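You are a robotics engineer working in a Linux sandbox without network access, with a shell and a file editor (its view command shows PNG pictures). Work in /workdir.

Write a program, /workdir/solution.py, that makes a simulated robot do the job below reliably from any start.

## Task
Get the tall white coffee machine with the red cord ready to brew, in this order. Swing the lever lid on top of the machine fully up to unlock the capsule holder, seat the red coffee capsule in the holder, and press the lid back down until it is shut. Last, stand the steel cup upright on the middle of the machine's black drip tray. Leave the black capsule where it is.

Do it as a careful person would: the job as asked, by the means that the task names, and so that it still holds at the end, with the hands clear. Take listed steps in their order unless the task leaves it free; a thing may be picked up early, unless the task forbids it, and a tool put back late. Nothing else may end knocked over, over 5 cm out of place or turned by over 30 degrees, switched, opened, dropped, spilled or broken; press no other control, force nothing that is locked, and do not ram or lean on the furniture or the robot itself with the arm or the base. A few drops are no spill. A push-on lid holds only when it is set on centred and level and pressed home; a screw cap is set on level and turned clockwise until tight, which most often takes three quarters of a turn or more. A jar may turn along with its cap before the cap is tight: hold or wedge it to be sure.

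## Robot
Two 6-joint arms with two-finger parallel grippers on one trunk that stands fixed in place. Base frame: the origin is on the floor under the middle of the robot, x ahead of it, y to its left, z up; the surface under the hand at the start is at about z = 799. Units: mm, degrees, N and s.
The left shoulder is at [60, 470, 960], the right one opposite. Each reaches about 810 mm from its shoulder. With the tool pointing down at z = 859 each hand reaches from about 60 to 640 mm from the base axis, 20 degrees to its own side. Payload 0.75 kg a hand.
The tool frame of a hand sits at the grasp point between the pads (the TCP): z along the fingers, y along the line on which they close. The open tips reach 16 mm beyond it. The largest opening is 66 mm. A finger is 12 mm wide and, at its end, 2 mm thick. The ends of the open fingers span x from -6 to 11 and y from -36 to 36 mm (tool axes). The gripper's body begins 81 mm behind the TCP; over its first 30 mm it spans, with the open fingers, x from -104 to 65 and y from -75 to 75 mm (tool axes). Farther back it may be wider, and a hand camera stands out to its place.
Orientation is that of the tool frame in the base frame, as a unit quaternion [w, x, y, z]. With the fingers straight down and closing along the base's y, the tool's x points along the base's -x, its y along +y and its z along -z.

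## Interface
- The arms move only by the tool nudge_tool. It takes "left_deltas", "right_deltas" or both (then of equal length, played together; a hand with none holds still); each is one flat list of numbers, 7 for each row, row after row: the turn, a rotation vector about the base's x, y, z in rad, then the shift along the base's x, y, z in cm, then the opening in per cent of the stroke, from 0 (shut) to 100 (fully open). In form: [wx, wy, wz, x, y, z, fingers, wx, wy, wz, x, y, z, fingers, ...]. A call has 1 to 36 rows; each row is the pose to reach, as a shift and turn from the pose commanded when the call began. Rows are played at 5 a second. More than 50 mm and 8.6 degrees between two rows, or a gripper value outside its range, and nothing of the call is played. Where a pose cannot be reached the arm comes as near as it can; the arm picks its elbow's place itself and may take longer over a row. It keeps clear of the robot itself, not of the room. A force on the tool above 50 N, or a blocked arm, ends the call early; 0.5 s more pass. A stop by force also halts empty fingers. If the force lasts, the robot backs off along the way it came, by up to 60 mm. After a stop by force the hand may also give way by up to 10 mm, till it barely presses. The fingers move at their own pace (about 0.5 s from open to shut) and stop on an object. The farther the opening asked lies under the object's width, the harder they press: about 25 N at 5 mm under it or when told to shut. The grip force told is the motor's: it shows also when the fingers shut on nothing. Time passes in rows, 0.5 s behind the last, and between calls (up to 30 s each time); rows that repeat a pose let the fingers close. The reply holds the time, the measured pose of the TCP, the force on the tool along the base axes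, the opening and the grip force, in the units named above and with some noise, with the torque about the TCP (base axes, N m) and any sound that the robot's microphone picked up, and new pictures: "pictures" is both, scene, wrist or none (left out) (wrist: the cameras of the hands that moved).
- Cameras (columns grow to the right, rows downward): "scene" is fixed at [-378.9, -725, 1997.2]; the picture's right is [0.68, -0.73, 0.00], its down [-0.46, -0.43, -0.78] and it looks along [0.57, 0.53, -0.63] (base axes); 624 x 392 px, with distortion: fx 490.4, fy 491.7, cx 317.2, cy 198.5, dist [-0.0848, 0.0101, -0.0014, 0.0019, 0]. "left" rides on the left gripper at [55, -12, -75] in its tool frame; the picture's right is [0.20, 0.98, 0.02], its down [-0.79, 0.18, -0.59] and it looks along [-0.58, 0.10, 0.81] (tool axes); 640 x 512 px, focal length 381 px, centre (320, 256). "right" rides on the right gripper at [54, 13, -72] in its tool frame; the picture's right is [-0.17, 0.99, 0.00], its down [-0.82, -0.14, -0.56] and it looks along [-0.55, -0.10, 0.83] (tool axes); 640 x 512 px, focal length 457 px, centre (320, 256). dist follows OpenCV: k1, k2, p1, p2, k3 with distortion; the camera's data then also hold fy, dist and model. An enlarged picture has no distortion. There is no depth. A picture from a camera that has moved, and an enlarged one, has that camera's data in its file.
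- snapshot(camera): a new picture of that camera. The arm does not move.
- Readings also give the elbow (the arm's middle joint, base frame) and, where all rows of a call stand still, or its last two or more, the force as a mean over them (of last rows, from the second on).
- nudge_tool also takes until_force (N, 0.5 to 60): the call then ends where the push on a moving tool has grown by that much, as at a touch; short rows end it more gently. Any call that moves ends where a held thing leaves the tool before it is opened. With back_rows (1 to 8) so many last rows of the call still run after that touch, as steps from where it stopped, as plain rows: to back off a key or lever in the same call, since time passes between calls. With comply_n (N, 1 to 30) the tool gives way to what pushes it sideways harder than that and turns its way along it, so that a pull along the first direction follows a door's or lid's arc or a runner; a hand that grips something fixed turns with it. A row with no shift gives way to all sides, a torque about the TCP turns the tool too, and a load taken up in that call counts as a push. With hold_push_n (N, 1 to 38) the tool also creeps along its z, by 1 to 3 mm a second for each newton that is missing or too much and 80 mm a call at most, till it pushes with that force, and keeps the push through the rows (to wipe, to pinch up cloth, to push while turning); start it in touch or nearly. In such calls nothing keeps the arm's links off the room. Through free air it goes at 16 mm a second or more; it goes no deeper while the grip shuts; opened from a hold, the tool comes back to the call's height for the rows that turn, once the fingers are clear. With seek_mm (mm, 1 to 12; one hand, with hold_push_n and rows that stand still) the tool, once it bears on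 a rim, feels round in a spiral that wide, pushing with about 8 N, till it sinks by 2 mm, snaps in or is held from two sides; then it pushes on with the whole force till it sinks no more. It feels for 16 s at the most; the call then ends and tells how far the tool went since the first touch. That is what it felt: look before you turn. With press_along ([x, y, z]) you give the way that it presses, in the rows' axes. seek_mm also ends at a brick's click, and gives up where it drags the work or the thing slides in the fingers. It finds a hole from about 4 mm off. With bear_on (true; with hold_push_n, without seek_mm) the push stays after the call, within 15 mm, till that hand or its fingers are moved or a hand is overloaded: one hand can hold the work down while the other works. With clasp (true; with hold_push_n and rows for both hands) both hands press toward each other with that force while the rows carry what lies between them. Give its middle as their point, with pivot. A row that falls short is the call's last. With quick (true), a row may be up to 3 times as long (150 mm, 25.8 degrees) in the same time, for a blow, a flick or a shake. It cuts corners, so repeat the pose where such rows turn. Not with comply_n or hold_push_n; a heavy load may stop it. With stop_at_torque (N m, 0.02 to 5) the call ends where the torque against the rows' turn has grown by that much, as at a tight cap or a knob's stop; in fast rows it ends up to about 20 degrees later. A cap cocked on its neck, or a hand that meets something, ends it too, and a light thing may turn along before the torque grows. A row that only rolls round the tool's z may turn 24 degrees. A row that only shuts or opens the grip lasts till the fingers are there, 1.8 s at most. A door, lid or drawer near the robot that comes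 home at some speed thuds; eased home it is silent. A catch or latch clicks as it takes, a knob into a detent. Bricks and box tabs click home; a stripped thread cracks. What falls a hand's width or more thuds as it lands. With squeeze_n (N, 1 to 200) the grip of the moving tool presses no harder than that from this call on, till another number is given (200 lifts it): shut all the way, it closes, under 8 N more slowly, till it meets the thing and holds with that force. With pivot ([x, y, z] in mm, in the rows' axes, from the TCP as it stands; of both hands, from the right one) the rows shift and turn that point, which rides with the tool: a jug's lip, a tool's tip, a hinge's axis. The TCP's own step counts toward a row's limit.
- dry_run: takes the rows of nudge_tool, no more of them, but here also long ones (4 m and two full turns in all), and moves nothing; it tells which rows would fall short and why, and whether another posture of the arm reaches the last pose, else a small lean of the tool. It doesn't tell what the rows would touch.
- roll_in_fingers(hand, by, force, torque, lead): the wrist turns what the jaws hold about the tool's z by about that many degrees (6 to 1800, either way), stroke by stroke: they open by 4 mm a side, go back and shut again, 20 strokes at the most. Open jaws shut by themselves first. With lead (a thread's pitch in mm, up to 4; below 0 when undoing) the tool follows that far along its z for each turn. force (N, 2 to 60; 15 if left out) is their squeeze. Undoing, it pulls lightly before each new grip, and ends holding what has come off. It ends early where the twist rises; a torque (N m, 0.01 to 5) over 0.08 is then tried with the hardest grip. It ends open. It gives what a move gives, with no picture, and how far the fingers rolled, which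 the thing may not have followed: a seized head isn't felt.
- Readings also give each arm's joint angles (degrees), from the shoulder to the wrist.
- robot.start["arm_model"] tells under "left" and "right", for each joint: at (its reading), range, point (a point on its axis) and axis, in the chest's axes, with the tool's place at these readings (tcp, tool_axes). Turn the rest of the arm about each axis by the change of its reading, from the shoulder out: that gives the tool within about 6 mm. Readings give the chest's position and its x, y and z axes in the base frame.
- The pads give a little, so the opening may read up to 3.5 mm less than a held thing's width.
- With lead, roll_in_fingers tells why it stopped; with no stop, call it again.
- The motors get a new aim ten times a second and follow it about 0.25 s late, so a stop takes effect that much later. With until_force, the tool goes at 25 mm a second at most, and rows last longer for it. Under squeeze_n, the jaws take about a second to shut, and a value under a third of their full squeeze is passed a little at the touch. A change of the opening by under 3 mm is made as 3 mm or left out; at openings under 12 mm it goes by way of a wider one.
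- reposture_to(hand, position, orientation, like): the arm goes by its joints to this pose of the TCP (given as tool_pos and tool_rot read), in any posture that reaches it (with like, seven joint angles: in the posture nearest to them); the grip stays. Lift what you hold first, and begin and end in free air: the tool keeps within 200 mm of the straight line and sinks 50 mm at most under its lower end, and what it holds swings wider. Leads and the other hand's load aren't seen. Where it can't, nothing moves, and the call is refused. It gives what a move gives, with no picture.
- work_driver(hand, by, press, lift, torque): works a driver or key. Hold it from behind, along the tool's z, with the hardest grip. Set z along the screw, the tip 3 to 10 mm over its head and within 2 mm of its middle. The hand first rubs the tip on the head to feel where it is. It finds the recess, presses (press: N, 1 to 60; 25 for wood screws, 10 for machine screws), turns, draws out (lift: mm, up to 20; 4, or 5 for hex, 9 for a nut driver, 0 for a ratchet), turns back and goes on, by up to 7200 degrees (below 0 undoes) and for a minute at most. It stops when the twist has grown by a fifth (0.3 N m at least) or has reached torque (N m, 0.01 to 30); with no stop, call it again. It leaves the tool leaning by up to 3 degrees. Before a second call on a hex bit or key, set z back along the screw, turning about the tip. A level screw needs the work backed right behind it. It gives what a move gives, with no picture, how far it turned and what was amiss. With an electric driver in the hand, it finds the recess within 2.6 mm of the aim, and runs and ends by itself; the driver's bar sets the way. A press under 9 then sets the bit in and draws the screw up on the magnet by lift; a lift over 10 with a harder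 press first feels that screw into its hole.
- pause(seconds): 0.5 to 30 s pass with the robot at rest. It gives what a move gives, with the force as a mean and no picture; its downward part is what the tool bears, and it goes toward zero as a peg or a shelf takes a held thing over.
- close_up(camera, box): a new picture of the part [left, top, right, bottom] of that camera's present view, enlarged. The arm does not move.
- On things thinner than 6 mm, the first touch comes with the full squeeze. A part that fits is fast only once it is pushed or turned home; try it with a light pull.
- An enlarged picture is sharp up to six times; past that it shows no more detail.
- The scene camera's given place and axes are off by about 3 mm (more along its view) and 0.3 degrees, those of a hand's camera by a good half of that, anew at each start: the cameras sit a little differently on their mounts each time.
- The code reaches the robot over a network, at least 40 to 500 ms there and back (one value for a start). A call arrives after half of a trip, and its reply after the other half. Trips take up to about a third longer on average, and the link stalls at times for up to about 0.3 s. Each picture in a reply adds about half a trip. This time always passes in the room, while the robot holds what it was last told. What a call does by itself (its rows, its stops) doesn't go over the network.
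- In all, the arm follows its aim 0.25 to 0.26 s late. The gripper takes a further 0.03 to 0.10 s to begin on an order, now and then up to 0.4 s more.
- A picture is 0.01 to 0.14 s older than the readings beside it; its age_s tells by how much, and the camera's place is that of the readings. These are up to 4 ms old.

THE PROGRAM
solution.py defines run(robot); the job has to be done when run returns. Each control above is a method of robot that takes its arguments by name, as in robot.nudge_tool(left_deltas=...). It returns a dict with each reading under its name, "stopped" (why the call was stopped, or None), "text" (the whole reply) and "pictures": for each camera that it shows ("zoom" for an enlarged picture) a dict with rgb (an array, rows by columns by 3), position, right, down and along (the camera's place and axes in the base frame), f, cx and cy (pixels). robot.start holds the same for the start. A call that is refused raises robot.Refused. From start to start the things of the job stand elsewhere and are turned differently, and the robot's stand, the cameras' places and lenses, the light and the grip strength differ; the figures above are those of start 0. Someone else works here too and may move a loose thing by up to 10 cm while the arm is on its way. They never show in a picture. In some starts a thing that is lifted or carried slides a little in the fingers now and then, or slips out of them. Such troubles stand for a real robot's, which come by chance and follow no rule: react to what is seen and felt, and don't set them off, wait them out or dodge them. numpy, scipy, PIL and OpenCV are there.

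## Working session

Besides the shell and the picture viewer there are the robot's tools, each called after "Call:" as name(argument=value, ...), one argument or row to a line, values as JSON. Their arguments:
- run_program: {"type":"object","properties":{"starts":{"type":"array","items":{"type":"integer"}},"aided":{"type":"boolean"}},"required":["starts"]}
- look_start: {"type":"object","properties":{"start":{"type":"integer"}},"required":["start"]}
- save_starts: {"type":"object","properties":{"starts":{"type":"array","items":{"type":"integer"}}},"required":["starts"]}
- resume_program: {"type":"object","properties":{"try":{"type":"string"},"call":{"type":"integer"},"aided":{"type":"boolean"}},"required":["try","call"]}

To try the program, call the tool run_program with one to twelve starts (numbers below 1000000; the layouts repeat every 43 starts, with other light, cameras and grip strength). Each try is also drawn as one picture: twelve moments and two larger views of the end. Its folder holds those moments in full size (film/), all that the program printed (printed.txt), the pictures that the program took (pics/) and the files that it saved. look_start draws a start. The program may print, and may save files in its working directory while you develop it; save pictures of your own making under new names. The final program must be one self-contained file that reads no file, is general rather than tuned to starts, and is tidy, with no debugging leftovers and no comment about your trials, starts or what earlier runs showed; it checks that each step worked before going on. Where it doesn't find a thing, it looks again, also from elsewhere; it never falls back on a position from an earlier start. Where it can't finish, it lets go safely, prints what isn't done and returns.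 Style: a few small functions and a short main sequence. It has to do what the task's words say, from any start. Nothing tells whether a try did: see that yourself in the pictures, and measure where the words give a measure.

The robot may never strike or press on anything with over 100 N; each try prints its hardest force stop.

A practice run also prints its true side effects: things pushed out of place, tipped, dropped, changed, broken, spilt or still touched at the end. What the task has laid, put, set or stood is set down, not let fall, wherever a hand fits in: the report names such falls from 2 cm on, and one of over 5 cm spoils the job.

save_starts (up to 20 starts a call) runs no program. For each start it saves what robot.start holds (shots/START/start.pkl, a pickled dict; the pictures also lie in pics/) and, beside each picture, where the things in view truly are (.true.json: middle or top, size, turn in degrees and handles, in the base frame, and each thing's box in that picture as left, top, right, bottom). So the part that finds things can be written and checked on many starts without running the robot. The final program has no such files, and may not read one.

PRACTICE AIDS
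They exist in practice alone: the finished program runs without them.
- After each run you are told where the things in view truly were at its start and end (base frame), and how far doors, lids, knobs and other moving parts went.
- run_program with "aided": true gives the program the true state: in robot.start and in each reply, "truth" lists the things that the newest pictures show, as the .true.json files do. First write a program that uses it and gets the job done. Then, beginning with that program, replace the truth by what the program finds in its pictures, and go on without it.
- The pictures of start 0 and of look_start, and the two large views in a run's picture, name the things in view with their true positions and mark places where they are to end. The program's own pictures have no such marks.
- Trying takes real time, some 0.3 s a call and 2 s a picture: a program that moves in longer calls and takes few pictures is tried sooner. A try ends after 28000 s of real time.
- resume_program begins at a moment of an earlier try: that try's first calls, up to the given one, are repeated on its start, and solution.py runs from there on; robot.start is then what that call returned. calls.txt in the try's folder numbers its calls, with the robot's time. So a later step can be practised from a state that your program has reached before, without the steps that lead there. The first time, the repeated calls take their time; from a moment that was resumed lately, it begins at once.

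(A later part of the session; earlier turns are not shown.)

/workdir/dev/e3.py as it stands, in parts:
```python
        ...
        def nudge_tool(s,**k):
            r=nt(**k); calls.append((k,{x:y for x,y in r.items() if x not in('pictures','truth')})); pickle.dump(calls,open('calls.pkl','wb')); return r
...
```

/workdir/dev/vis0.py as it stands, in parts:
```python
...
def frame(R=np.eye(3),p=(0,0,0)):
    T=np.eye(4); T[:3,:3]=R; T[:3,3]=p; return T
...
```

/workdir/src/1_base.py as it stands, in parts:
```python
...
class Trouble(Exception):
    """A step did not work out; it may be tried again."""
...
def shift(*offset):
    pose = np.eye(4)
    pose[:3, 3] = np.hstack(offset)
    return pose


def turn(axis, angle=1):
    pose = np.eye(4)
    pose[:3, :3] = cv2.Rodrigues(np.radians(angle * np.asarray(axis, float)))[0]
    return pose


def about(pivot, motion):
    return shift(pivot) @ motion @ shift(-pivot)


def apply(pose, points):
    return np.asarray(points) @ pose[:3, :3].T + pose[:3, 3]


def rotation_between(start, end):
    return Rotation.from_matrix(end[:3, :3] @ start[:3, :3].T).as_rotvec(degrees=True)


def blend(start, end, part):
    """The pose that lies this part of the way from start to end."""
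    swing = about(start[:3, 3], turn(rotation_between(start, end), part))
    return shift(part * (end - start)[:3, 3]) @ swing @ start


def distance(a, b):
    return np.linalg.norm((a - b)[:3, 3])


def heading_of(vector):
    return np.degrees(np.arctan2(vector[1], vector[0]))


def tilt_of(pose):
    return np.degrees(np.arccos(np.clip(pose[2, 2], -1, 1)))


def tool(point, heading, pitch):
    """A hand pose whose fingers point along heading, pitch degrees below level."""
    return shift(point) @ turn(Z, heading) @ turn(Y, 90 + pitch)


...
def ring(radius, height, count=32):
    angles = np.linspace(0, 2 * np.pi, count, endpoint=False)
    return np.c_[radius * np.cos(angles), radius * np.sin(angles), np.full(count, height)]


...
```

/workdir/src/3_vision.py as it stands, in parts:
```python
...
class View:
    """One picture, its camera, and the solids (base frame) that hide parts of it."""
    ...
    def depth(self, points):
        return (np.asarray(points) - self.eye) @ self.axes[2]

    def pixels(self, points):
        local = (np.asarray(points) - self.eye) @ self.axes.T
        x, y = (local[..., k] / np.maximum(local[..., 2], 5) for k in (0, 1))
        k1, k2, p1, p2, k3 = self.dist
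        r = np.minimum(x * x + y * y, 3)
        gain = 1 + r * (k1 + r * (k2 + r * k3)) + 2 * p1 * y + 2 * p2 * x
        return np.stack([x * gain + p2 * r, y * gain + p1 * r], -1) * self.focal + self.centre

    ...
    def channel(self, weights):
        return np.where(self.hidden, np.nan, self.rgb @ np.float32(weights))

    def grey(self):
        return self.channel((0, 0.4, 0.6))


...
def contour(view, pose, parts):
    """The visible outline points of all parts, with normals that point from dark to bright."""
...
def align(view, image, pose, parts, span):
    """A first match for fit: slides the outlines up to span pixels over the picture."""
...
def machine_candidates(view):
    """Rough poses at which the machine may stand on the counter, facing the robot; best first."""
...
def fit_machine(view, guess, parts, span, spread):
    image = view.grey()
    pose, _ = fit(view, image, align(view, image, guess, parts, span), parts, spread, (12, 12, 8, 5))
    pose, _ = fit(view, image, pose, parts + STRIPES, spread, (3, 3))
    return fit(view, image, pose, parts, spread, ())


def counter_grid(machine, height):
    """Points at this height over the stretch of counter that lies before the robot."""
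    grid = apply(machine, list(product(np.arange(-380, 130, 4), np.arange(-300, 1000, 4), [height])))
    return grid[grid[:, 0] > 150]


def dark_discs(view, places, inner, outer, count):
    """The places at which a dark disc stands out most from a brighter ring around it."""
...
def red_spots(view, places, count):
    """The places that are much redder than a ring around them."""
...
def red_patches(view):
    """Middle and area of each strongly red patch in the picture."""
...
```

```bash
cd /workdir/src && cat > 2_arm.py <<'E'


# ---------------------------------------------------------------- the arms

UPPER_ARM, FOREARM, HAND, ELBOW_KINK, STROKE = 305.85, 300.0, 199.7, 11.23, 66.0
JOINT_RANGE = np.array([(-165, -95, 26, -150, 14, -160), (165, 68, 172, 150, 121, 160)])
FRICTION = np.array([0.22, 0.72, 0.43, 0.22, 0.27, 0.22])  # degrees by which each joint trails its aim


def droop(joints):
    """The degrees by which its weight bends each joint."""
    upper, fore = np.sin(np.radians([joints[1] + ELBOW_KINK, joints[1] + joints[2]]))
    return np.array([0, 0.45 * upper + 0.35 * fore, 0.35 * fore, 0, 0, 0])


class Arm:
    """One arm. Its poses are true ones: offset and skew say how far its readings lie off them."""

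    def __init__(self, robot, side):
        self.robot, self.side = robot, side
        self.sign = 1 if side == 'right' else -1
        self.shoulder = np.add(robot.start['arm_model'][side]['point'][1], robot.start['chest position'])
        self.offset, self.skew = np.zeros(3), np.eye(4)
        self.opening = STROKE
        self.held, self.held_at = None, None
        self.drag = np.zeros(6)
        self.read(robot.start)
        self.goal = self.joints
        self.aim = self.joints - droop(self.joints)
        self.command = self.forward(self.aim)
        picture = robot.start['pictures'][side]
        self.eye = apply(np.linalg.inv(self.reading), picture['position'])
        self.sight = np.asarray(picture['along']) @ self.reading[:3, :3]

    def read(self, reply):
        w, x, y, z = reply[self.side + '_tool_rot']
        self.reading = shift(reply[self.side + '_tool_pos'])
        self.reading[:3, :3] = Rotation.from_quat([x, y, z, w]).as_matrix()
        self.joints = self.inverse(self.reading)
        self.gap = reply[self.side + '_finger_gap']

    def forward(self, joints):
        upper = shift(self.shoulder) @ turn(Z, joints[0]) @ turn(Y, joints[1] + ELBOW_KINK)
        fore = upper @ shift(UPPER_ARM * Z) @ turn(Y, joints[2] - ELBOW_KINK) @ shift(FOREARM * Z)
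        return fore @ turn(Z, joints[3]) @ turn(Y, joints[4]) @ turn(Z, joints[5]) @ shift(HAND * Z)

    def inverse(self, reading):
        wrist = apply(reading, -HAND * Z) - self.shoulder
        span = np.linalg.norm(wrist)
        lean, at_shoulder, at_wrist = np.degrees(np.arccos(np.clip(
            [wrist[2] / span, (UPPER_ARM ** 2 + span ** 2 - FOREARM ** 2) / (2 * UPPER_ARM * span),
             (FOREARM ** 2 + span ** 2 - UPPER_ARM ** 2) / (2 * FOREARM * span)], -1, 1)))
        hand = turn(Y, -lean - at_wrist) @ turn(Z, -heading_of(wrist)) @ reading
        return np.array([heading_of(wrist), lean - at_shoulder - ELBOW_KINK, at_shoulder + at_wrist + ELBOW_KINK,
                         heading_of(hand[:, 2]), tilt_of(hand), heading_of((-hand[2, 0], hand[2, 1]))])

    def true(self, reading):
        return shift(self.offset) @ about(reading[:3, 3], self.skew) @ reading

    @property
    def pose(self):
        return self.true(self.reading)

    def correct(self, pose):
        """Takes note that the hand has been seen to be at this pose."""
        self.offset = (pose - self.reading)[:3, 3]
        self.skew = turn(rotation_between(self.reading, pose))
        note('  correct', self.side, self.offset, rotation_between(self.reading, pose))  #D

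    def solve(self, pose):
        return self.inverse(shift(-self.offset) @ about(pose[:3, 3], self.skew.T) @ pose)

    def ease(self, pose):
        """By how many degrees the joints stay inside their range at this pose."""
        joints = self.solve(pose)
        return min((joints - JOINT_RANGE[0]).min(), (JOINT_RANGE[1] - joints).min())

    def bearing(self, point):
        return heading_of(point - self.shoulder)

    def play(self, commands, **options):
        """Sends commanded poses to the robot, and gives its reply."""
        for first in range(0, len(commands), 36):
            batch = commands[first:first + 36]
            rows = [np.r_[np.radians(rotation_between(self.command, pose)), (pose - self.command)[:3, 3] / 10,
                          100 * self.opening / STROKE] for pose in batch]
            reply = self.robot.nudge_tool(**{self.side + '_deltas': np.ravel(rows).tolist()}, **options)
            self.read(reply)
            self.command = batch[-1]
            if reply['stopped']:
                self.drag = np.zeros(6)
                self.resync()
                raise Trouble(f"the {self.side} arm was stopped: {reply['stopped']}")
        return reply

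    def resync(self):
        """Infers the motors' aim from where the free arm has come to rest."""
        lead = np.clip(self.aim + droop(self.joints) - self.joints, -FRICTION, FRICTION)
        self.aim = self.joints - droop(self.joints) + np.where(abs(self.drag) == 1, self.drag * FRICTION, lead)
        self.goal, self.command = self.joints, self.forward(self.aim)

    def follow(self, path, touching=False):
        """Moves along a path of joint angles, aiming ahead of each joint by its friction."""
        commands = [self.command]
        for joints in path:
            self.drag = np.clip(self.drag + (joints - self.goal) / 0.12, -1, 1)
            self.goal, self.aim = joints, joints + self.drag * FRICTION - droop(joints)
            start, end = commands[-1], self.forward(self.aim)
            rows = 1 + int(max(distance(start, end) / 48, np.linalg.norm(rotation_between(start, end)) / 8.3))
            commands += [blend(start, end, (k + 1) / rows) for k in range(rows)]
        reply = self.play(commands[1:])
        note('  mv', self.side[0], len(commands) - 1, self.pose[:3, 3], 'e', (self.reading - self.forward(self.goal))[:3, 3], 'q', self.joints.round().astype(int), 'F', np.array(reply[self.side + '_contact_force']).round().astype(int), self.gap)  #D
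        if not touching:
            self.resync()
        return reply

    def line(self, *poses, speed=60, touching=False):
        """Moves the hand straight through these poses, at speed mm a second."""
        path, start = [], self.true(self.forward(self.goal))
        for end in poses:
            rows = 1 + int(max(distance(start, end) * 5 / speed, np.linalg.norm(rotation_between(start, end)) / 5))
            path += [self.solve(blend(start, end, (k + 1) / rows)) for k in range(rows)]
            start = end
        return self.follow(path, touching)

    def settle(self, pose, speed=60, within=1.5):
        """Moves straight to a pose through free air, and makes up for what the arm falls short."""
        for _ in range(3):
            self.line(pose, speed=speed)
            if distance(pose, self.pose) < within:
                break

    def swing(self, joints):
        """Moves smoothly to these joint angles."""
        start, pace = self.goal, 3.5 if self.held else 6
        rows = 2 + int(np.max(np.abs(joints - start) * (1.5, 1.2, 1, 0.6, 1, 0.6)) / pace)
        self.follow([start + (joints - start) * np.sin(np.pi / 2 * (k + 1) / rows) ** 2 for k in range(rows)])

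    def lag(self):
        """How far the hand lies off its goal after a move in touch."""
        return (self.reading - self.forward(self.goal))[:3, 3]

    def fingers(self, opening, squeeze=200):
        self.opening = opening
        self.play([self.command] * 3, squeeze_n=squeeze)
        note('  fingers', opening, self.gap)  #D

    def finger_solids(self, gap):
        return [(FINGER + gap / 2 * Y) * (1, side, 1) for side in (1, -1)]

    def vantage(self, target, heading, dip, span):
        """The hand pose at which its camera looks down by dip at the target, span mm away."""
        pose = tool(target, heading, dip + np.degrees(np.arctan2(-self.sight[0], self.sight[2])))
        return pose @ shift(-self.eye - span * self.sight)

    def look(self):
        self.read(self.robot.pause(seconds=0.5))
        picture = dict(self.robot.snapshot(camera=self.side)['pictures'][self.side])
        picture['position'] = apply(self.pose @ np.linalg.inv(self.reading), picture['position'])
        for axis in ('right', 'down', 'along'):
            picture[axis] = apply(self.skew, picture[axis])
        return View(picture, [apply(self.pose, solid) for solid in self.finger_solids(self.gap)])
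E
cat > 4_things.py <<'E'


class Capsule:
    """The red capsule: how it is recognised and held."""
    name = 'red capsule'
    radius, height = 19.5, 27.0
    parts = CAPSULE_PARTS
    opening, squeeze, held_gaps = STROKE, 12, (24, 44)
    final_pitch = 58

    def __init__(self):
        self.pose = None

    def candidates(self, view, machine):
        return [shift(place + 9 * Z) for place in red_spots(view, counter_grid(machine, 18), 3)]

    def measure(self, view, guess, tilt):
        """Its pose in this picture near the guess, or None. It may seem to lean by about tilt."""
        middle = apply(guess, -9 * Z)
        scale = view.focal[0] / view.depth(middle)
        patches = [(np.linalg.norm(pixel - view.pixels(middle)) / scale, pixel)
                   for pixel, area in red_patches(view) if 500 < area / scale ** 2 < 2200]
        if not patches:
            return None
        pixel = min(patches, key=lambda patch: patch[0])[1]
        guess = shift(view.eye + view.ray(pixel) * view.depth(middle) - middle) @ guess
        image = view.channel((-0.8, 1, 0))
        reaches = tuple(max(3, round(scale * mm)) for mm in (6, 4, 2, 1, 0.7))
        pose, share = fit(view, image, guess, self.parts, (10, 10, 10, tilt, tilt, 0.1), reaches)
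        return pose if share > 0.6 else None

    def grips(self, pitch):
        """Hand poses in its own frame that hold it across the flange."""
        return [tool(np.zeros(3), 0, pitch) @ shift(-4, 0, -4)]

    def body(self):
        return np.r_[ring(19.5, 0, 8), ring(13, -27, 8)]


class Cup:
    """The steel cup. It is too wide for the fingers, so they pinch its wall."""
    name = 'steel cup'
    opening, squeeze, held_gaps = 50, 200, (1, 22)
    final_pitch = 45
    wall = 2.5

    def __init__(self):
        self.pose = None
        self.radius, self.height = 34.5, 80.0

    @property
    def parts(self):
        return [(ring(self.radius - self.wall, 0), 1, None)]

    def candidates(self, view, machine):
        return [shift(place) for place in dark_discs(view, counter_grid(machine, self.height), 24, 46, 5)]

    def measure(self, view, guess, tilt):
        """Its pose in this picture near the guess, or None. It may seem to lean by about tilt."""
        image = view.grey()
        scale = view.focal[0] / view.depth(guess[:3, 3])
        guess = align(view, image, guess, self.parts, min(32 * scale, 66))
        pose, share = fit(view, image, guess, self.parts, (40, 40, 40, tilt, tilt, 0.1), (10, 8, 5, 3))
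        return pose if share > 0.65 else None

    def grips(self, pitch):
        """Hand poses in its own frame that pinch the wall to the left or to the right."""
        chord = 22 / np.tan(np.radians(pitch - 15)) + 8
        inner = self.radius - self.wall
        across = (np.sqrt(max(inner ** 2 - chord ** 2 / 4, 200)) + self.radius) / 2
        return [tool((chord / 2 - 8, side * across, -22), 0, pitch) @ shift(-9.5, 0, -16) for side in (1, -1)]

    def body(self):
        return np.concatenate([ring(self.radius, -self.height * k / 2, 12) for k in range(3)])


# ---------------------------------------------------------------- the workplace

# What the hands keep clear of, in the machine's frame: (middle, half sizes, corner radius).
MACHINE_BLOCKS = [((0, 0, 33), (145, 75, 33), 45), ((75, 0, 130), (85, 50, 130), 15),
                  ((-32, 0, 257), (84, 62, 48), 40), ((-117, 0, 243), (4, 28, 9), 0),
                  ((-78, 0, 204), (8, 8, 10), 8), ((400, 0, 500), (240, 2000, 1000), 0)]
LID_BLOCKS = {False: ((-45, 0, 330), (80, 50, 26), 30), True: ((35, 0, 400), (40, 50, 85), 0)}
ROBOT_STAND = ((0, 0, 425), (195, 610, 425), 0)
# Points on the gripper's rail, its two cameras and the wrist, in the tool frame.
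HAND_BODY = np.array(list(product((-22, 22), (-75, -38, 0, 38, 75), (-76, -106)))
                     + list(product((45, 66), (-22, 22), (-68, -86)))
                     + [(x, y, z) for x, z in ((-103, -92), (-82, -102), (-62, -112), (-110, -122))
                        for y in (-21, 0, 21)]
                     + list(product((-35, 40), (-35, 35), (-140, -200, -240))))


def block_distance(points, middle, half, radius):
    beyond = np.abs(points - middle) - half
    flat = beyond[:, :2] + radius
    sides = np.c_[np.linalg.norm(flat.clip(0), axis=1) + flat.max(1).clip(None, 0) - radius, beyond[:, 2]]
    return (np.linalg.norm(sides.clip(0), axis=1) + sides.max(1).clip(None, 0)).min()


def drawn_in(joints, shoulder):
    """These joints with the upper arm swung back to that angle and the hand turned as before."""
    back = max(0, min(joints[1] - shoulder, JOINT_RANGE[1, 2] - joints[2]))
    return joints + back * np.array([0, -1, 1, 0, 0, 0])


class Workplace:
    """The robot, what it knows of the machine and the loose things, and its ways among them."""

    def __init__(self, robot):
        self.robot = robot
        self.right, self.left = Arm(robot, 'right'), Arm(robot, 'left')
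        self.capsule, self.cup = Capsule(), Cup()
        self.machine, self.lid_up = None, False
        self.bystanders = []
        self.scene_skew = np.eye(4)
        self.scene = View(robot.start['pictures']['scene'])

    def scene_view(self, picture):
        turned = {axis: apply(self.scene_skew, picture[axis]) for axis in ('right', 'down', 'along')}
        return View({**picture, **turned})

    def overview(self):
        self.scene = self.scene_view(self.robot.snapshot(camera='scene')['pictures']['scene'])
        return self.scene

    def close_up(self, point, half_size):
        size = np.array(self.scene.rgb.shape[1::-1])
        half = np.clip(half_size * self.scene.focal[0] / self.scene.depth(point), 30, 190) * size / size[1]
        middle = np.clip(self.scene.pixels(point), half, size - half)
        box = np.r_[middle - half, middle + half].astype(int).tolist()
        return self.scene_view(self.robot.close_up(camera='scene', box=box)['pictures']['zoom'])

    def room(self, points, but=None):
        """How far these points are from the nearest obstacle, leaving out the counter and one thing."""
        gaps = [block_distance(points, *ROBOT_STAND)]
        gaps += [block_distance(points, arm.shoulder - 50 * Z, (75, 75, 90), 75) for arm in (self.left, self.right)]
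        gaps += [block_distance(points, place, (22, 22, 14), 22) for place in self.bystanders]
        for thing in (self.capsule, self.cup):
            if thing is not but and thing.pose is not None:
                half = (thing.radius, thing.radius, thing.height / 2)
                gaps.append(block_distance(apply(np.linalg.inv(thing.pose), points), -half[2] * Z, half, half[0]))
        if self.machine is not None:
            local = apply(np.linalg.inv(self.machine), points)
            gaps += [block_distance(local, *block) for block in MACHINE_BLOCKS + [LID_BLOCKS[self.lid_up]]]
        return min(gaps)

    def hand_room(self, arm, pose, gap, but=None, load=()):
        """How far the hand, with the points of its load, is from the nearest obstacle or the counter."""
        fingers = np.concatenate(arm.finger_solids(gap))
        points = apply(pose, np.vstack([HAND_BODY, fingers, (fingers + np.roll(fingers, -4, 0)) / 2, *load]))
        above = np.inf if self.machine is None else points[:, 2].min() - self.machine[2, 3]
        return min(self.room(points, but), above + 5)

    def travel(self, arm, joints):
        """Swings the arm to these joints, drawing it in as far as it takes to pass everything."""
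        load = [apply(arm.held_at, arm.held.body())] if arm.held else []

        def room(at):
            return self.hand_room(arm, arm.true(arm.forward(at)), arm.gap, arm.held, load)

        def shortfall(route):
            stops = [arm.joints] + route
            rooms = np.array([room(at) for a, b in zip(stops, route) for at in np.linspace(a, b, 14)])
            steps = np.arange(len(rooms))
            return (np.minimum(30, np.minimum(rooms[0] + steps, rooms[-1] + steps[::-1]) - 2) - rooms).max()

        routes = [[joints]]
        for shoulder in (20, 0, -20, -40, -60):
            out, back = drawn_in(arm.joints, shoulder), drawn_in(joints, shoulder)
            routes += [[back, joints], [out, joints], [out, back, joints]]
        route = next((r for r in routes if shortfall(r) <= 0), None) or min(routes, key=shortfall)
        note(' travel', arm.side, [k for k, r in enumerate(routes) if r is route], shortfall(route))  #D
        for stop in route:
            if np.abs(stop - arm.joints).max() > 1.5:
                arm.swing(stop)

    def reach(self, arm, pose):
        if arm.ease(pose) < -8:
            raise Trouble(f'the {arm.side} hand cannot get to {pose[:3, 3].round()}')
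        self.travel(arm, arm.solve(pose))

    def park(self, arm, outward=0):
        """Folds the arm back over the robot's stand, turned outward by so many degrees."""
        self.travel(arm, np.array([-arm.sign * outward, -62, 147, 0, 75, 0.0]))

    def uncover(self, point):
        """Parks each arm where it doesn't hide this point from the scene camera."""
        sight = np.linspace(point, self.scene.eye, 60)
        for arm in (self.right, self.left):
            def margin(outward):
                links = apply(shift(arm.shoulder) @ turn(Z, -arm.sign * outward),
                              [(-230, 0, 200), (-80, 0, 210), (60, 0, 220), (190, 0, 170), (130, 0, 60)])
                return min(np.linalg.norm(sight[:, None] - links, axis=2).min(), 190) - abs(outward) / 10
            self.park(arm, max((0, -35, 35, 70, 105), key=margin))

    def find_machine(self):
        """Finds the machine with the scene camera, moving the arms out of its sight if need be."""
        for outward in (-self.right.joints[0], 105, -35, 35):
            self.park(self.right, outward)
            for rough in machine_candidates(self.overview())[:3]:
                view = self.close_up(apply(rough, (-45, 0, 190)), 210)
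                guesses = [rough @ about(-60 * X, turn(Z, angle)) for angle in (0, -14, 14)]
                pose, share = max((fit_machine(view, guess, SHUT_PARTS, 24, (20, 20, 8, 0.2, 0.2, 8))
                                   for guess in guesses), key=lambda match: match[1])
                note('scene machine', pose[:3, 3], heading_of(pose[:, 0]), share)  #D
                if share > 0.7:
                    self.machine = shift(apply(pose, TRAY)) @ turn(Z, heading_of(pose[:, 0])) @ shift(-TRAY)
                    return
        raise Trouble('the coffee machine was not found')

    def spot(self, thing):
        """The thing's pose on the counter as the scene camera shows it now, or None."""
        view = self.overview()
        for guess in thing.candidates(view, self.machine):
            pose = thing.measure(self.close_up(guess[:3, 3], 100), guess, 0.2)
            if pose is not None:
                stretch = (guess[2, 3] - view.eye[2]) / (pose[2, 3] - view.eye[2])
                note('spot', thing.name, view.eye + stretch * (pose[:3, 3] - view.eye), 'stretch%', 100 * stretch)  #D
                if 0.85 < stretch < 1.15:
                    if thing is self.cup:
                        thing.radius = thing.wall + stretch * (thing.radius - thing.wall)
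                    return shift(view.eye + stretch * (pose[:3, 3] - view.eye))
        return None
E
cat > ../dev/hooks.py <<'E'


# ======== development hooks
import pickle, time, re, traceback
np.set_printoptions(suppress=True, linewidth=250)
DEV = dict(n=0, t=0, truth={}, ov=0, calls=[])
def note(*a):
    s = ' '.join(str(np.round(x, 2 if abs(x) < 1 else 1)) if isinstance(x, float) else str(np.round(x, 1)) if isinstance(x, np.ndarray) else str(x) for x in a)
    s = re.sub(r'(?<=\S) +', ' ', s).replace('[ ', '[').replace('. ', ' ').replace('.]', ']')
    open('log.txt', 'a').write(f"{DEV['n']} {s}\n")
def tru(name):
    t = DEV['truth'].get(name)
    return t and ' '.join(f'{k}={t[k]}'.replace('.0', '') for k in ('centre', 'tilt', 'now', 'at') if k in t)
class Spy:
    def __init__(s, robot):
        s._r = robot; s.start = robot.start; s.Refused = robot.Refused; s._t(robot.start)
    def _t(s, r):
        for t in r.get('truth') or []: DEV['truth'][t['name']] = {**t, 'at': DEV['n']}
    def __getattr__(s, name):
        f = getattr(s._r, name)
        def g(**k):
            r = f(**k); DEV['n'] += 1; s._t(r); DEV['t'] = r.get('time_s', DEV['t'])
            extra = {a: b for a, b in r.items() if not re.match(r'(left|right)(_| joints)|chest|time_s|text|truth|pictures|[\d.]+ times', a) and b}
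            if extra: note('  !!', name, extra)
            if 'time_s' in r: DEV['calls'].append((name, k, {a: b for a, b in r.items() if a not in ('pictures', 'truth', 'text')}))
            return r
        return g
_fit = fit
def fit(view, image, pose, parts, spread, reaches=(12, 8, 5, 3)):
    out, share = _fit(view, image, pose, parts, spread, reaches)
    if len(parts) < 4 or reaches == ():
        im = np.ascontiguousarray((view.rgb * np.where(view.hidden, 1, 1)[..., None] + view.hidden[..., None] * np.array([0, 0, 50])).clip(0, 255).astype('u1'))
        for u in view.pixels(contour(view, out, parts)[0]): cv2.circle(im, (int(u[0] + .5), int(u[1] + .5)), 1, (0, 255, 0), -1)
        cv2.putText(im, '%d %.2f' % (DEV['n'], share), (5, 40), 0, .8, (255, 255, 0), 2); DEV['ov'] += 1
        cv2.imwrite('ov_%03d_%03d.jpg' % (DEV['n'], DEV['ov']), im[..., ::-1])
    return out, share
_run = run
def run(robot):
    try: _run(Spy(robot))
    finally:
        note('END t', DEV['t']); pickle.dump(DEV['calls'], open('calls.pkl', 'wb'))
E
cat > ../dev/e5.py <<'E'


def run(robot):
    w = Workplace(robot)
    w.park(w.left)
    w.find_machine(); note(tru('capsule coffee machine'), DEV['truth']['capsule coffee machine']['yaw'] + 90)
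    for t, n in ((w.capsule, 'coffee capsule'), (w.cup, 'steel cup')):
        t.pose = w.spot(t); note(tru(n), DEV['truth'][n]['size'], 2 * t.radius)
    a = w.right
    for target, dip, span in (((-105, 0, 215), 45, 300), ((-95, 0, 165), 33, 250)):
        w.reach(a, w.machine @ a.vantage(target, 0, dip, span))
        seen, share = fit_machine(a.look(), w.machine, SHUT_PARTS, 75, (15, 15, 15, 3, 3, 3))
        note('share', share)
        a.correct(w.machine @ np.linalg.inv(seen) @ a.pose)
E
cat > ../build.sh <<'E'
#!/bin/bash
# build.sh [final | extra files]
cd /workdir
if [ "$1" = final ]; then cat src/[1-9]_*.py | grep -v '#D$' > solution.py; else cat src/[1-9]_*.py "$@" dev/hooks.py > solution.py; fi
python3 -m py_compile solution.py && rm -rf __pycache__
E
chmod +x ../build.sh; ../build.sh dev/e5.py
```

```text
(no output)
```

Call:
run_program(
  starts=[0,23,37,57,10,15],
  aided=true,
)

```text
start 0: the program ran to its end; ended at 15 s after 14 calls; force stops 0; side effects: none; picture: runs/010_start0/film.png
truly, at the start (base frame, mm): capsule lid middle [554.0, -216.0, 1143.0], turned to -0.0 degrees (shut 0.0, open 100.0); coffee capsule middle [471.0, 359.0, 813.0], turned -3.0 degrees; steel cup middle [413.0, 546.0, 839.0], turned 108.0 degrees; coffee machine drip tray top [522.0, -217.0, 866.0], turned -88.0 degrees; long coffee key middle [482.0, -236.0, 1042.0], slid to -0.0 (shut 0.0, open 2.0); television power key middle [575.0, -612.0, 1064.0], slid to -0.0 (shut 0.0, open 2.0); espresso key middle [481.0, -200.0, 1042.0], slid to -0.0 (shut 0.0, open 2.0); capsule coffee machine middle [599.0, -215.0, 962.0], turned -88.0 degrees
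truly, at the end (base frame, mm): capsule lid middle [554.0, -216.0, 1143.0], turned to -0.0 degrees (shut 0.0, open 100.0); coffee capsule middle [471.0, 359.0, 813.0], turned -3.0 degrees; steel cup middle [413.0, 546.0, 839.0], turned 108.0 degrees; coffee machine drip tray top [522.0, -217.0, 866.0], turned -88.0 degrees; espresso key middle [481.0, -200.0, 1042.0], slid to -0.0 (shut 0.0, open 2.0); long coffee key middle [482.0, -236.0, 1042.0], slid to -0.0 (shut 0.0, open 2.0); capsule coffee machine middle [599.0, -215.0, 962.0], turned -88.0 degrees; coffee machine tank middle [699.0, -212.0, 939.0], turned -88.0 degrees
truly, parts that move: capsule lid turns from 0 (shut) to 100 (open) degrees: -0 at the start, -0 to -0 on the way, -0 at the end; long coffee key slides from 0 (shut) to 2 (open) mm: -0 at the start, -0 to -0 on the way, -0 at the end; television power key slides from 0 (shut) to 2 (open) mm: -0 at the start, -0 to -0 on the way, -0 at the end; espresso key slides from 0 (shut) to 2 (open) mm: -0 at the start, -0 to -0 on the way, -0 at the end

start 23: the program ran to its end; ended at 15 s after 15 calls; force stops 0; side effects: none; picture: runs/010_start23/film.png
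truly, at the start (base frame, mm): capsule lid middle [555.0, -289.0, 1142.0], turned to -0.0 degrees (shut 0.0, open 100.0); coffee capsule middle [290.0, 308.0, 812.0], turned -75.0 degrees; steel cup middle [441.0, 324.0, 838.0], turned 6.0 degrees; long coffee key middle [487.0, -319.0, 1041.0], slid to -0.0 (shut 0.0, open 2.0); espresso key middle [481.0, -283.0, 1041.0], slid to -0.0 (shut 0.0, open 2.0); television power key middle [629.0, -678.0, 1063.0], slid to -0.0 (shut 0.0, open 2.0); capsule coffee machine middle [600.0, -282.0, 961.0], turned -81.0 degrees; humidifier mist dial middle [556.0, 494.0, 840.0], turned to 0.0 degrees (shut 0.0, open 120.0); humidifier tank middle [639.0, 551.0, 953.0], turned -89.0 degrees
truly, at the end (base frame, mm): capsule lid middle [555.0, -289.0, 1142.0], turned to -0.0 degrees (shut 0.0, open 100.0); coffee capsule middle [290.0, 308.0, 812.0], turned -75.0 degrees; capsule holder top [551.0, -290.0, 1103.0], turned -81.0 degrees; steel cup middle [441.0, 324.0, 838.0], turned 6.0 degrees; coffee machine drip tray top [524.0, -294.0, 865.0], turned -81.0 degrees; espresso key middle [481.0, -283.0, 1041.0], slid to -0.0 (shut 0.0, open 2.0); long coffee key middle [487.0, -319.0, 1041.0], slid to -0.0 (shut 0.0, open 2.0); capsule coffee machine middle [600.0, -282.0, 961.0], turned -81.0 degrees; coffee machine tank middle [699.0, -266.0, 938.0], turned -81.0 degrees; long spoon middle [263.0, 803.0, 800.0], turned -179.0 degrees; humidifier mist dial middle [556.0, 494.0, 840.0], turned to 0.0 degrees (shut 0.0, open 120.0); toaster browning dial middle [390.0, 805.0, 836.0], turned to 100.0 degrees (shut 0.0, open 250.0)
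truly, parts that move: capsule lid turns from 0 (shut) to 100 (open) degrees: -0 at the start, -0 to -0 on the way, -0 at the end; long coffee key slides from 0 (shut) to 2 (open) mm: -0 at the start, -0 to -0 on the way, -0 at the end; espresso key slides from 0 (shut) to 2 (open) mm: -0 at the start, -0 to -0 on the way, -0 at the end; television power key slides from 0 (shut) to 2 (open) mm: -0 at the start, -0 to -0 on the way, -0 at the end; humidifier mist dial turns from 0 (shut) to 120 (open) degrees: 0 at the start, 0 to 0 on the way, 0 at the end; toaster browning dial turns from 0 (shut) to 250 (open) degrees: 100 at the start, 100 to 100 on the way, 100 at the end

start 37: the program ran to its end; ended at 21 s after 15 calls; force stops 0; side effects: none; picture: runs/010_start37/film.png
truly, at the start (base frame, mm): capsule lid middle [428.0, -799.0, 1148.0], turned to -0.0 degrees (shut 0.0, open 100.0); coffee capsule middle [673.0, -399.0, 818.0], turned -174.0 degrees; steel cup middle [645.0, -252.0, 842.0], turned 175.0 degrees; coffee machine drip tray top [402.0, -782.0, 871.0], turned -124.0 degrees; long coffee key middle [358.0, -774.0, 1047.0], slid to -0.0 (shut 0.0, open 2.0); espresso key middle [378.0, -744.0, 1047.0], slid to -0.0 (shut 0.0, open 2.0); capsule coffee machine middle [465.0, -825.0, 967.0], turned -124.0 degrees
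truly, at the end (base frame, mm): capsule lid middle [428.0, -799.0, 1148.0], turned to -0.0 degrees (shut 0.0, open 100.0); coffee capsule middle [673.0, -399.0, 818.0], turned -174.0 degrees; steel cup middle [645.0, -252.0, 842.0], turned 175.0 degrees; coffee machine drip tray top [402.0, -782.0, 871.0], turned -124.0 degrees; espresso key middle [378.0, -744.0, 1047.0], slid to -0.0 (shut 0.0, open 2.0); long coffee key middle [358.0, -774.0, 1047.0], slid to -0.0 (shut 0.0, open 2.0); capsule coffee machine middle [465.0, -825.0, 967.0], turned -124.0 degrees; coffee machine tank middle [548.0, -881.0, 944.0], turned -124.0 degrees
truly, parts that move: capsule lid turns from 0 (shut) to 100 (open) degrees: -0 at the start, -0 to -0 on the way, -0 at the end; long coffee key slides from 0 (shut) to 2 (open) mm: -0 at the start, -0 to -0 on the way, -0 at the end; espresso key slides from 0 (shut) to 2 (open) mm: -0 at the start, -0 to -0 on the way, -0 at the end

start 57: the program ran to its end; ended at 15 s after 15 calls; force stops 0; side effects: none; picture: runs/010_start57/film.png
truly, at the start (base frame, mm): capsule lid middle [564.0, -292.0, 1147.0], turned to -0.0 degrees (shut 0.0, open 100.0); coffee capsule middle [322.0, 160.0, 816.0], turned 130.0 degrees; steel cup middle [291.0, 420.0, 845.0], turned 150.0 degrees; coffee machine drip tray top [533.0, -298.0, 869.0], turned -79.0 degrees; humidifier tank middle [625.0, 550.0, 957.0], turned -87.0 degrees; humidifier mist dial middle [544.0, 491.0, 844.0], turned to 0.0 degrees (shut 0.0, open 120.0); capsule coffee machine middle [608.0, -284.0, 965.0], turned -79.0 degrees; television power key middle [648.0, -679.0, 1067.0], slid to -0.0 (shut 0.0, open 2.0); humidifier middle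 [626.0, 520.0, 927.0], turned -87.0 degrees; long spoon middle [242.0, 791.0, 805.0], turned -177.0 degrees
truly, at the end (base frame, mm): capsule lid middle [564.0, -292.0, 1147.0], turned to -0.0 degrees (shut 0.0, open 100.0); coffee capsule middle [322.0, 160.0, 816.0], turned 130.0 degrees; capsule holder top [559.0, -293.0, 1107.0], turned -79.0 degrees; steel cup middle [291.0, 420.0, 845.0], turned 150.0 degrees; coffee machine drip tray top [533.0, -298.0, 869.0], turned -79.0 degrees; espresso key middle [490.0, -288.0, 1045.0], slid to -0.0 (shut 0.0, open 2.0); long coffee key middle [496.0, -324.0, 1045.0], slid to -0.0 (shut 0.0, open 2.0); capsule coffee machine middle [608.0, -284.0, 965.0], turned -79.0 degrees; long spoon middle [242.0, 791.0, 805.0], turned -177.0 degrees; coffee machine tank middle [707.0, -265.0, 942.0], turned -79.0 degrees; humidifier mist dial middle [544.0, 491.0, 844.0], turned to 0.0 degrees (shut 0.0, open 120.0); toaster browning dial middle [369.0, 797.0, 840.0], turned to 100.0 degrees (shut 0.0, open 250.0); humidifier tank middle [625.0, 550.0, 957.0], turned -87.0 degrees; toaster cancel button middle [370.0, 857.0, 840.0], slid to -0.0 (shut 0.0, open 2.0)
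truly, parts that move: capsule lid turns from 0 (shut) to 100 (open) degrees: -0 at the start, -0 to -0 on the way, -0 at the end; humidifier mist dial turns from 0 (shut) to 120 (open) degrees: 0 at the start, 0 to 0 on the way, 0 at the end; television power key slides from 0 (shut) to 2 (open) mm: -0 at the start, -0 to -0 on the way, -0 at the end; toaster browning dial turns from 0 (shut) to 250 (open) degrees: 100 at the start, 100 to 100 on the way, 100 at the end; toaster cancel button slides from 0 (shut) to 2 (open) mm: -0 at the start, -0 to -0 on the way, -0 at the end; long coffee key slides from 0 (shut) to 2 (open) mm: -0 at the start, -0 to -0 on the way, -0 at the end; espresso key slides from 0 (shut) to 2 (open) mm: -0 at the start, -0 to -0 on the way, -0 at the end

start 10: the program ran to its end; ended at 17 s after 16 calls; force stops 0; side effects: none; picture: runs/010_start10/film.png
truly, at the start (base frame, mm): capsule lid middle [381.0, -844.0, 1151.0], turned to -0.0 degrees (shut 0.0, open 100.0); coffee capsule middle [647.0, -431.0, 820.0], turned 148.0 degrees; capsule holder top [377.0, -842.0, 1112.0], turned -126.0 degrees; steel cup middle [719.0, -208.0, 848.0], turned -154.0 degrees; coffee machine drip tray top [355.0, -826.0, 874.0], turned -126.0 degrees; long coffee key middle [311.0, -817.0, 1050.0], slid to -0.0 (shut 0.0, open 2.0); espresso key middle [332.0, -788.0, 1050.0], slid to -0.0 (shut 0.0, open 2.0); capsule coffee machine middle [418.0, -871.0, 969.0], turned -126.0 degrees
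truly, at the end (base frame, mm): capsule lid middle [381.0, -844.0, 1151.0], turned to -0.0 degrees (shut 0.0, open 100.0); coffee capsule middle [647.0, -431.0, 820.0], turned 148.0 degrees; capsule holder top [377.0, -842.0, 1112.0], turned -126.0 degrees; steel cup middle [719.0, -208.0, 848.0], turned -154.0 degrees; coffee machine drip tray top [355.0, -826.0, 874.0], turned -126.0 degrees; espresso key middle [332.0, -788.0, 1050.0], slid to -0.0 (shut 0.0, open 2.0); long coffee key middle [311.0, -817.0, 1050.0], slid to -0.0 (shut 0.0, open 2.0); capsule coffee machine middle [418.0, -871.0, 969.0], turned -126.0 degrees; coffee machine tank middle [499.0, -929.0, 947.0], turned -126.0 degrees
truly, parts that move: capsule lid turns from 0 (shut) to 100 (open) degrees: -0 at the start, -0 to -0 on the way, -0 at the end; long coffee key slides from 0 (shut) to 2 (open) mm: -0 at the start, -0 to -0 on the way, -0 at the end; espresso key slides from 0 (shut) to 2 (open) mm: -0 at the start, -0 to -0 on the way, -0 at the end

start 15: the program ran to its end; ended at 22 s after 15 calls; force stops 0; side effects: none; picture: runs/010_start15/film.png
truly, at the start (base frame, mm): capsule lid middle [555.0, -320.0, 1141.0], turned to -0.0 degrees (shut 0.0, open 100.0); coffee capsule middle [475.0, 208.0, 810.0], turned 20.0 degrees; steel cup middle [536.0, 293.0, 838.0], turned 84.0 degrees; coffee machine drip tray top [523.0, -322.0, 864.0], turned -87.0 degrees; capsule coffee machine middle [600.0, -319.0, 959.0], turned -87.0 degrees
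truly, at the end (base frame, mm): capsule lid middle [555.0, -320.0, 1141.0], turned to -0.0 degrees (shut 0.0, open 100.0); coffee capsule middle [475.0, 208.0, 810.0], turned 20.0 degrees; steel cup middle [536.0, 293.0, 838.0], turned 84.0 degrees; coffee machine drip tray top [523.0, -322.0, 864.0], turned -87.0 degrees; espresso key middle [482.0, -306.0, 1040.0], slid to -0.0 (shut 0.0, open 2.0); long coffee key middle [484.0, -342.0, 1040.0], slid to -0.0 (shut 0.0, open 2.0); capsule coffee machine middle [600.0, -319.0, 959.0], turned -87.0 degrees; coffee machine tank middle [700.0, -314.0, 937.0], turned -87.0 degrees; long spoon middle [389.0, 797.0, 799.0], turned 175.0 degrees
truly, parts that move: capsule lid turns from 0 (shut) to 100 (open) degrees: -0 at the start, -0 to -0 on the way, -0 at the end; long coffee key slides from 0 (shut) to 2 (open) mm: -0 at the start, -0 to -0 on the way, -0 at the end; espresso key slides from 0 (shut) to 2 (open) mm: -0 at the start, -0 to -0 on the way, -0 at the end
```

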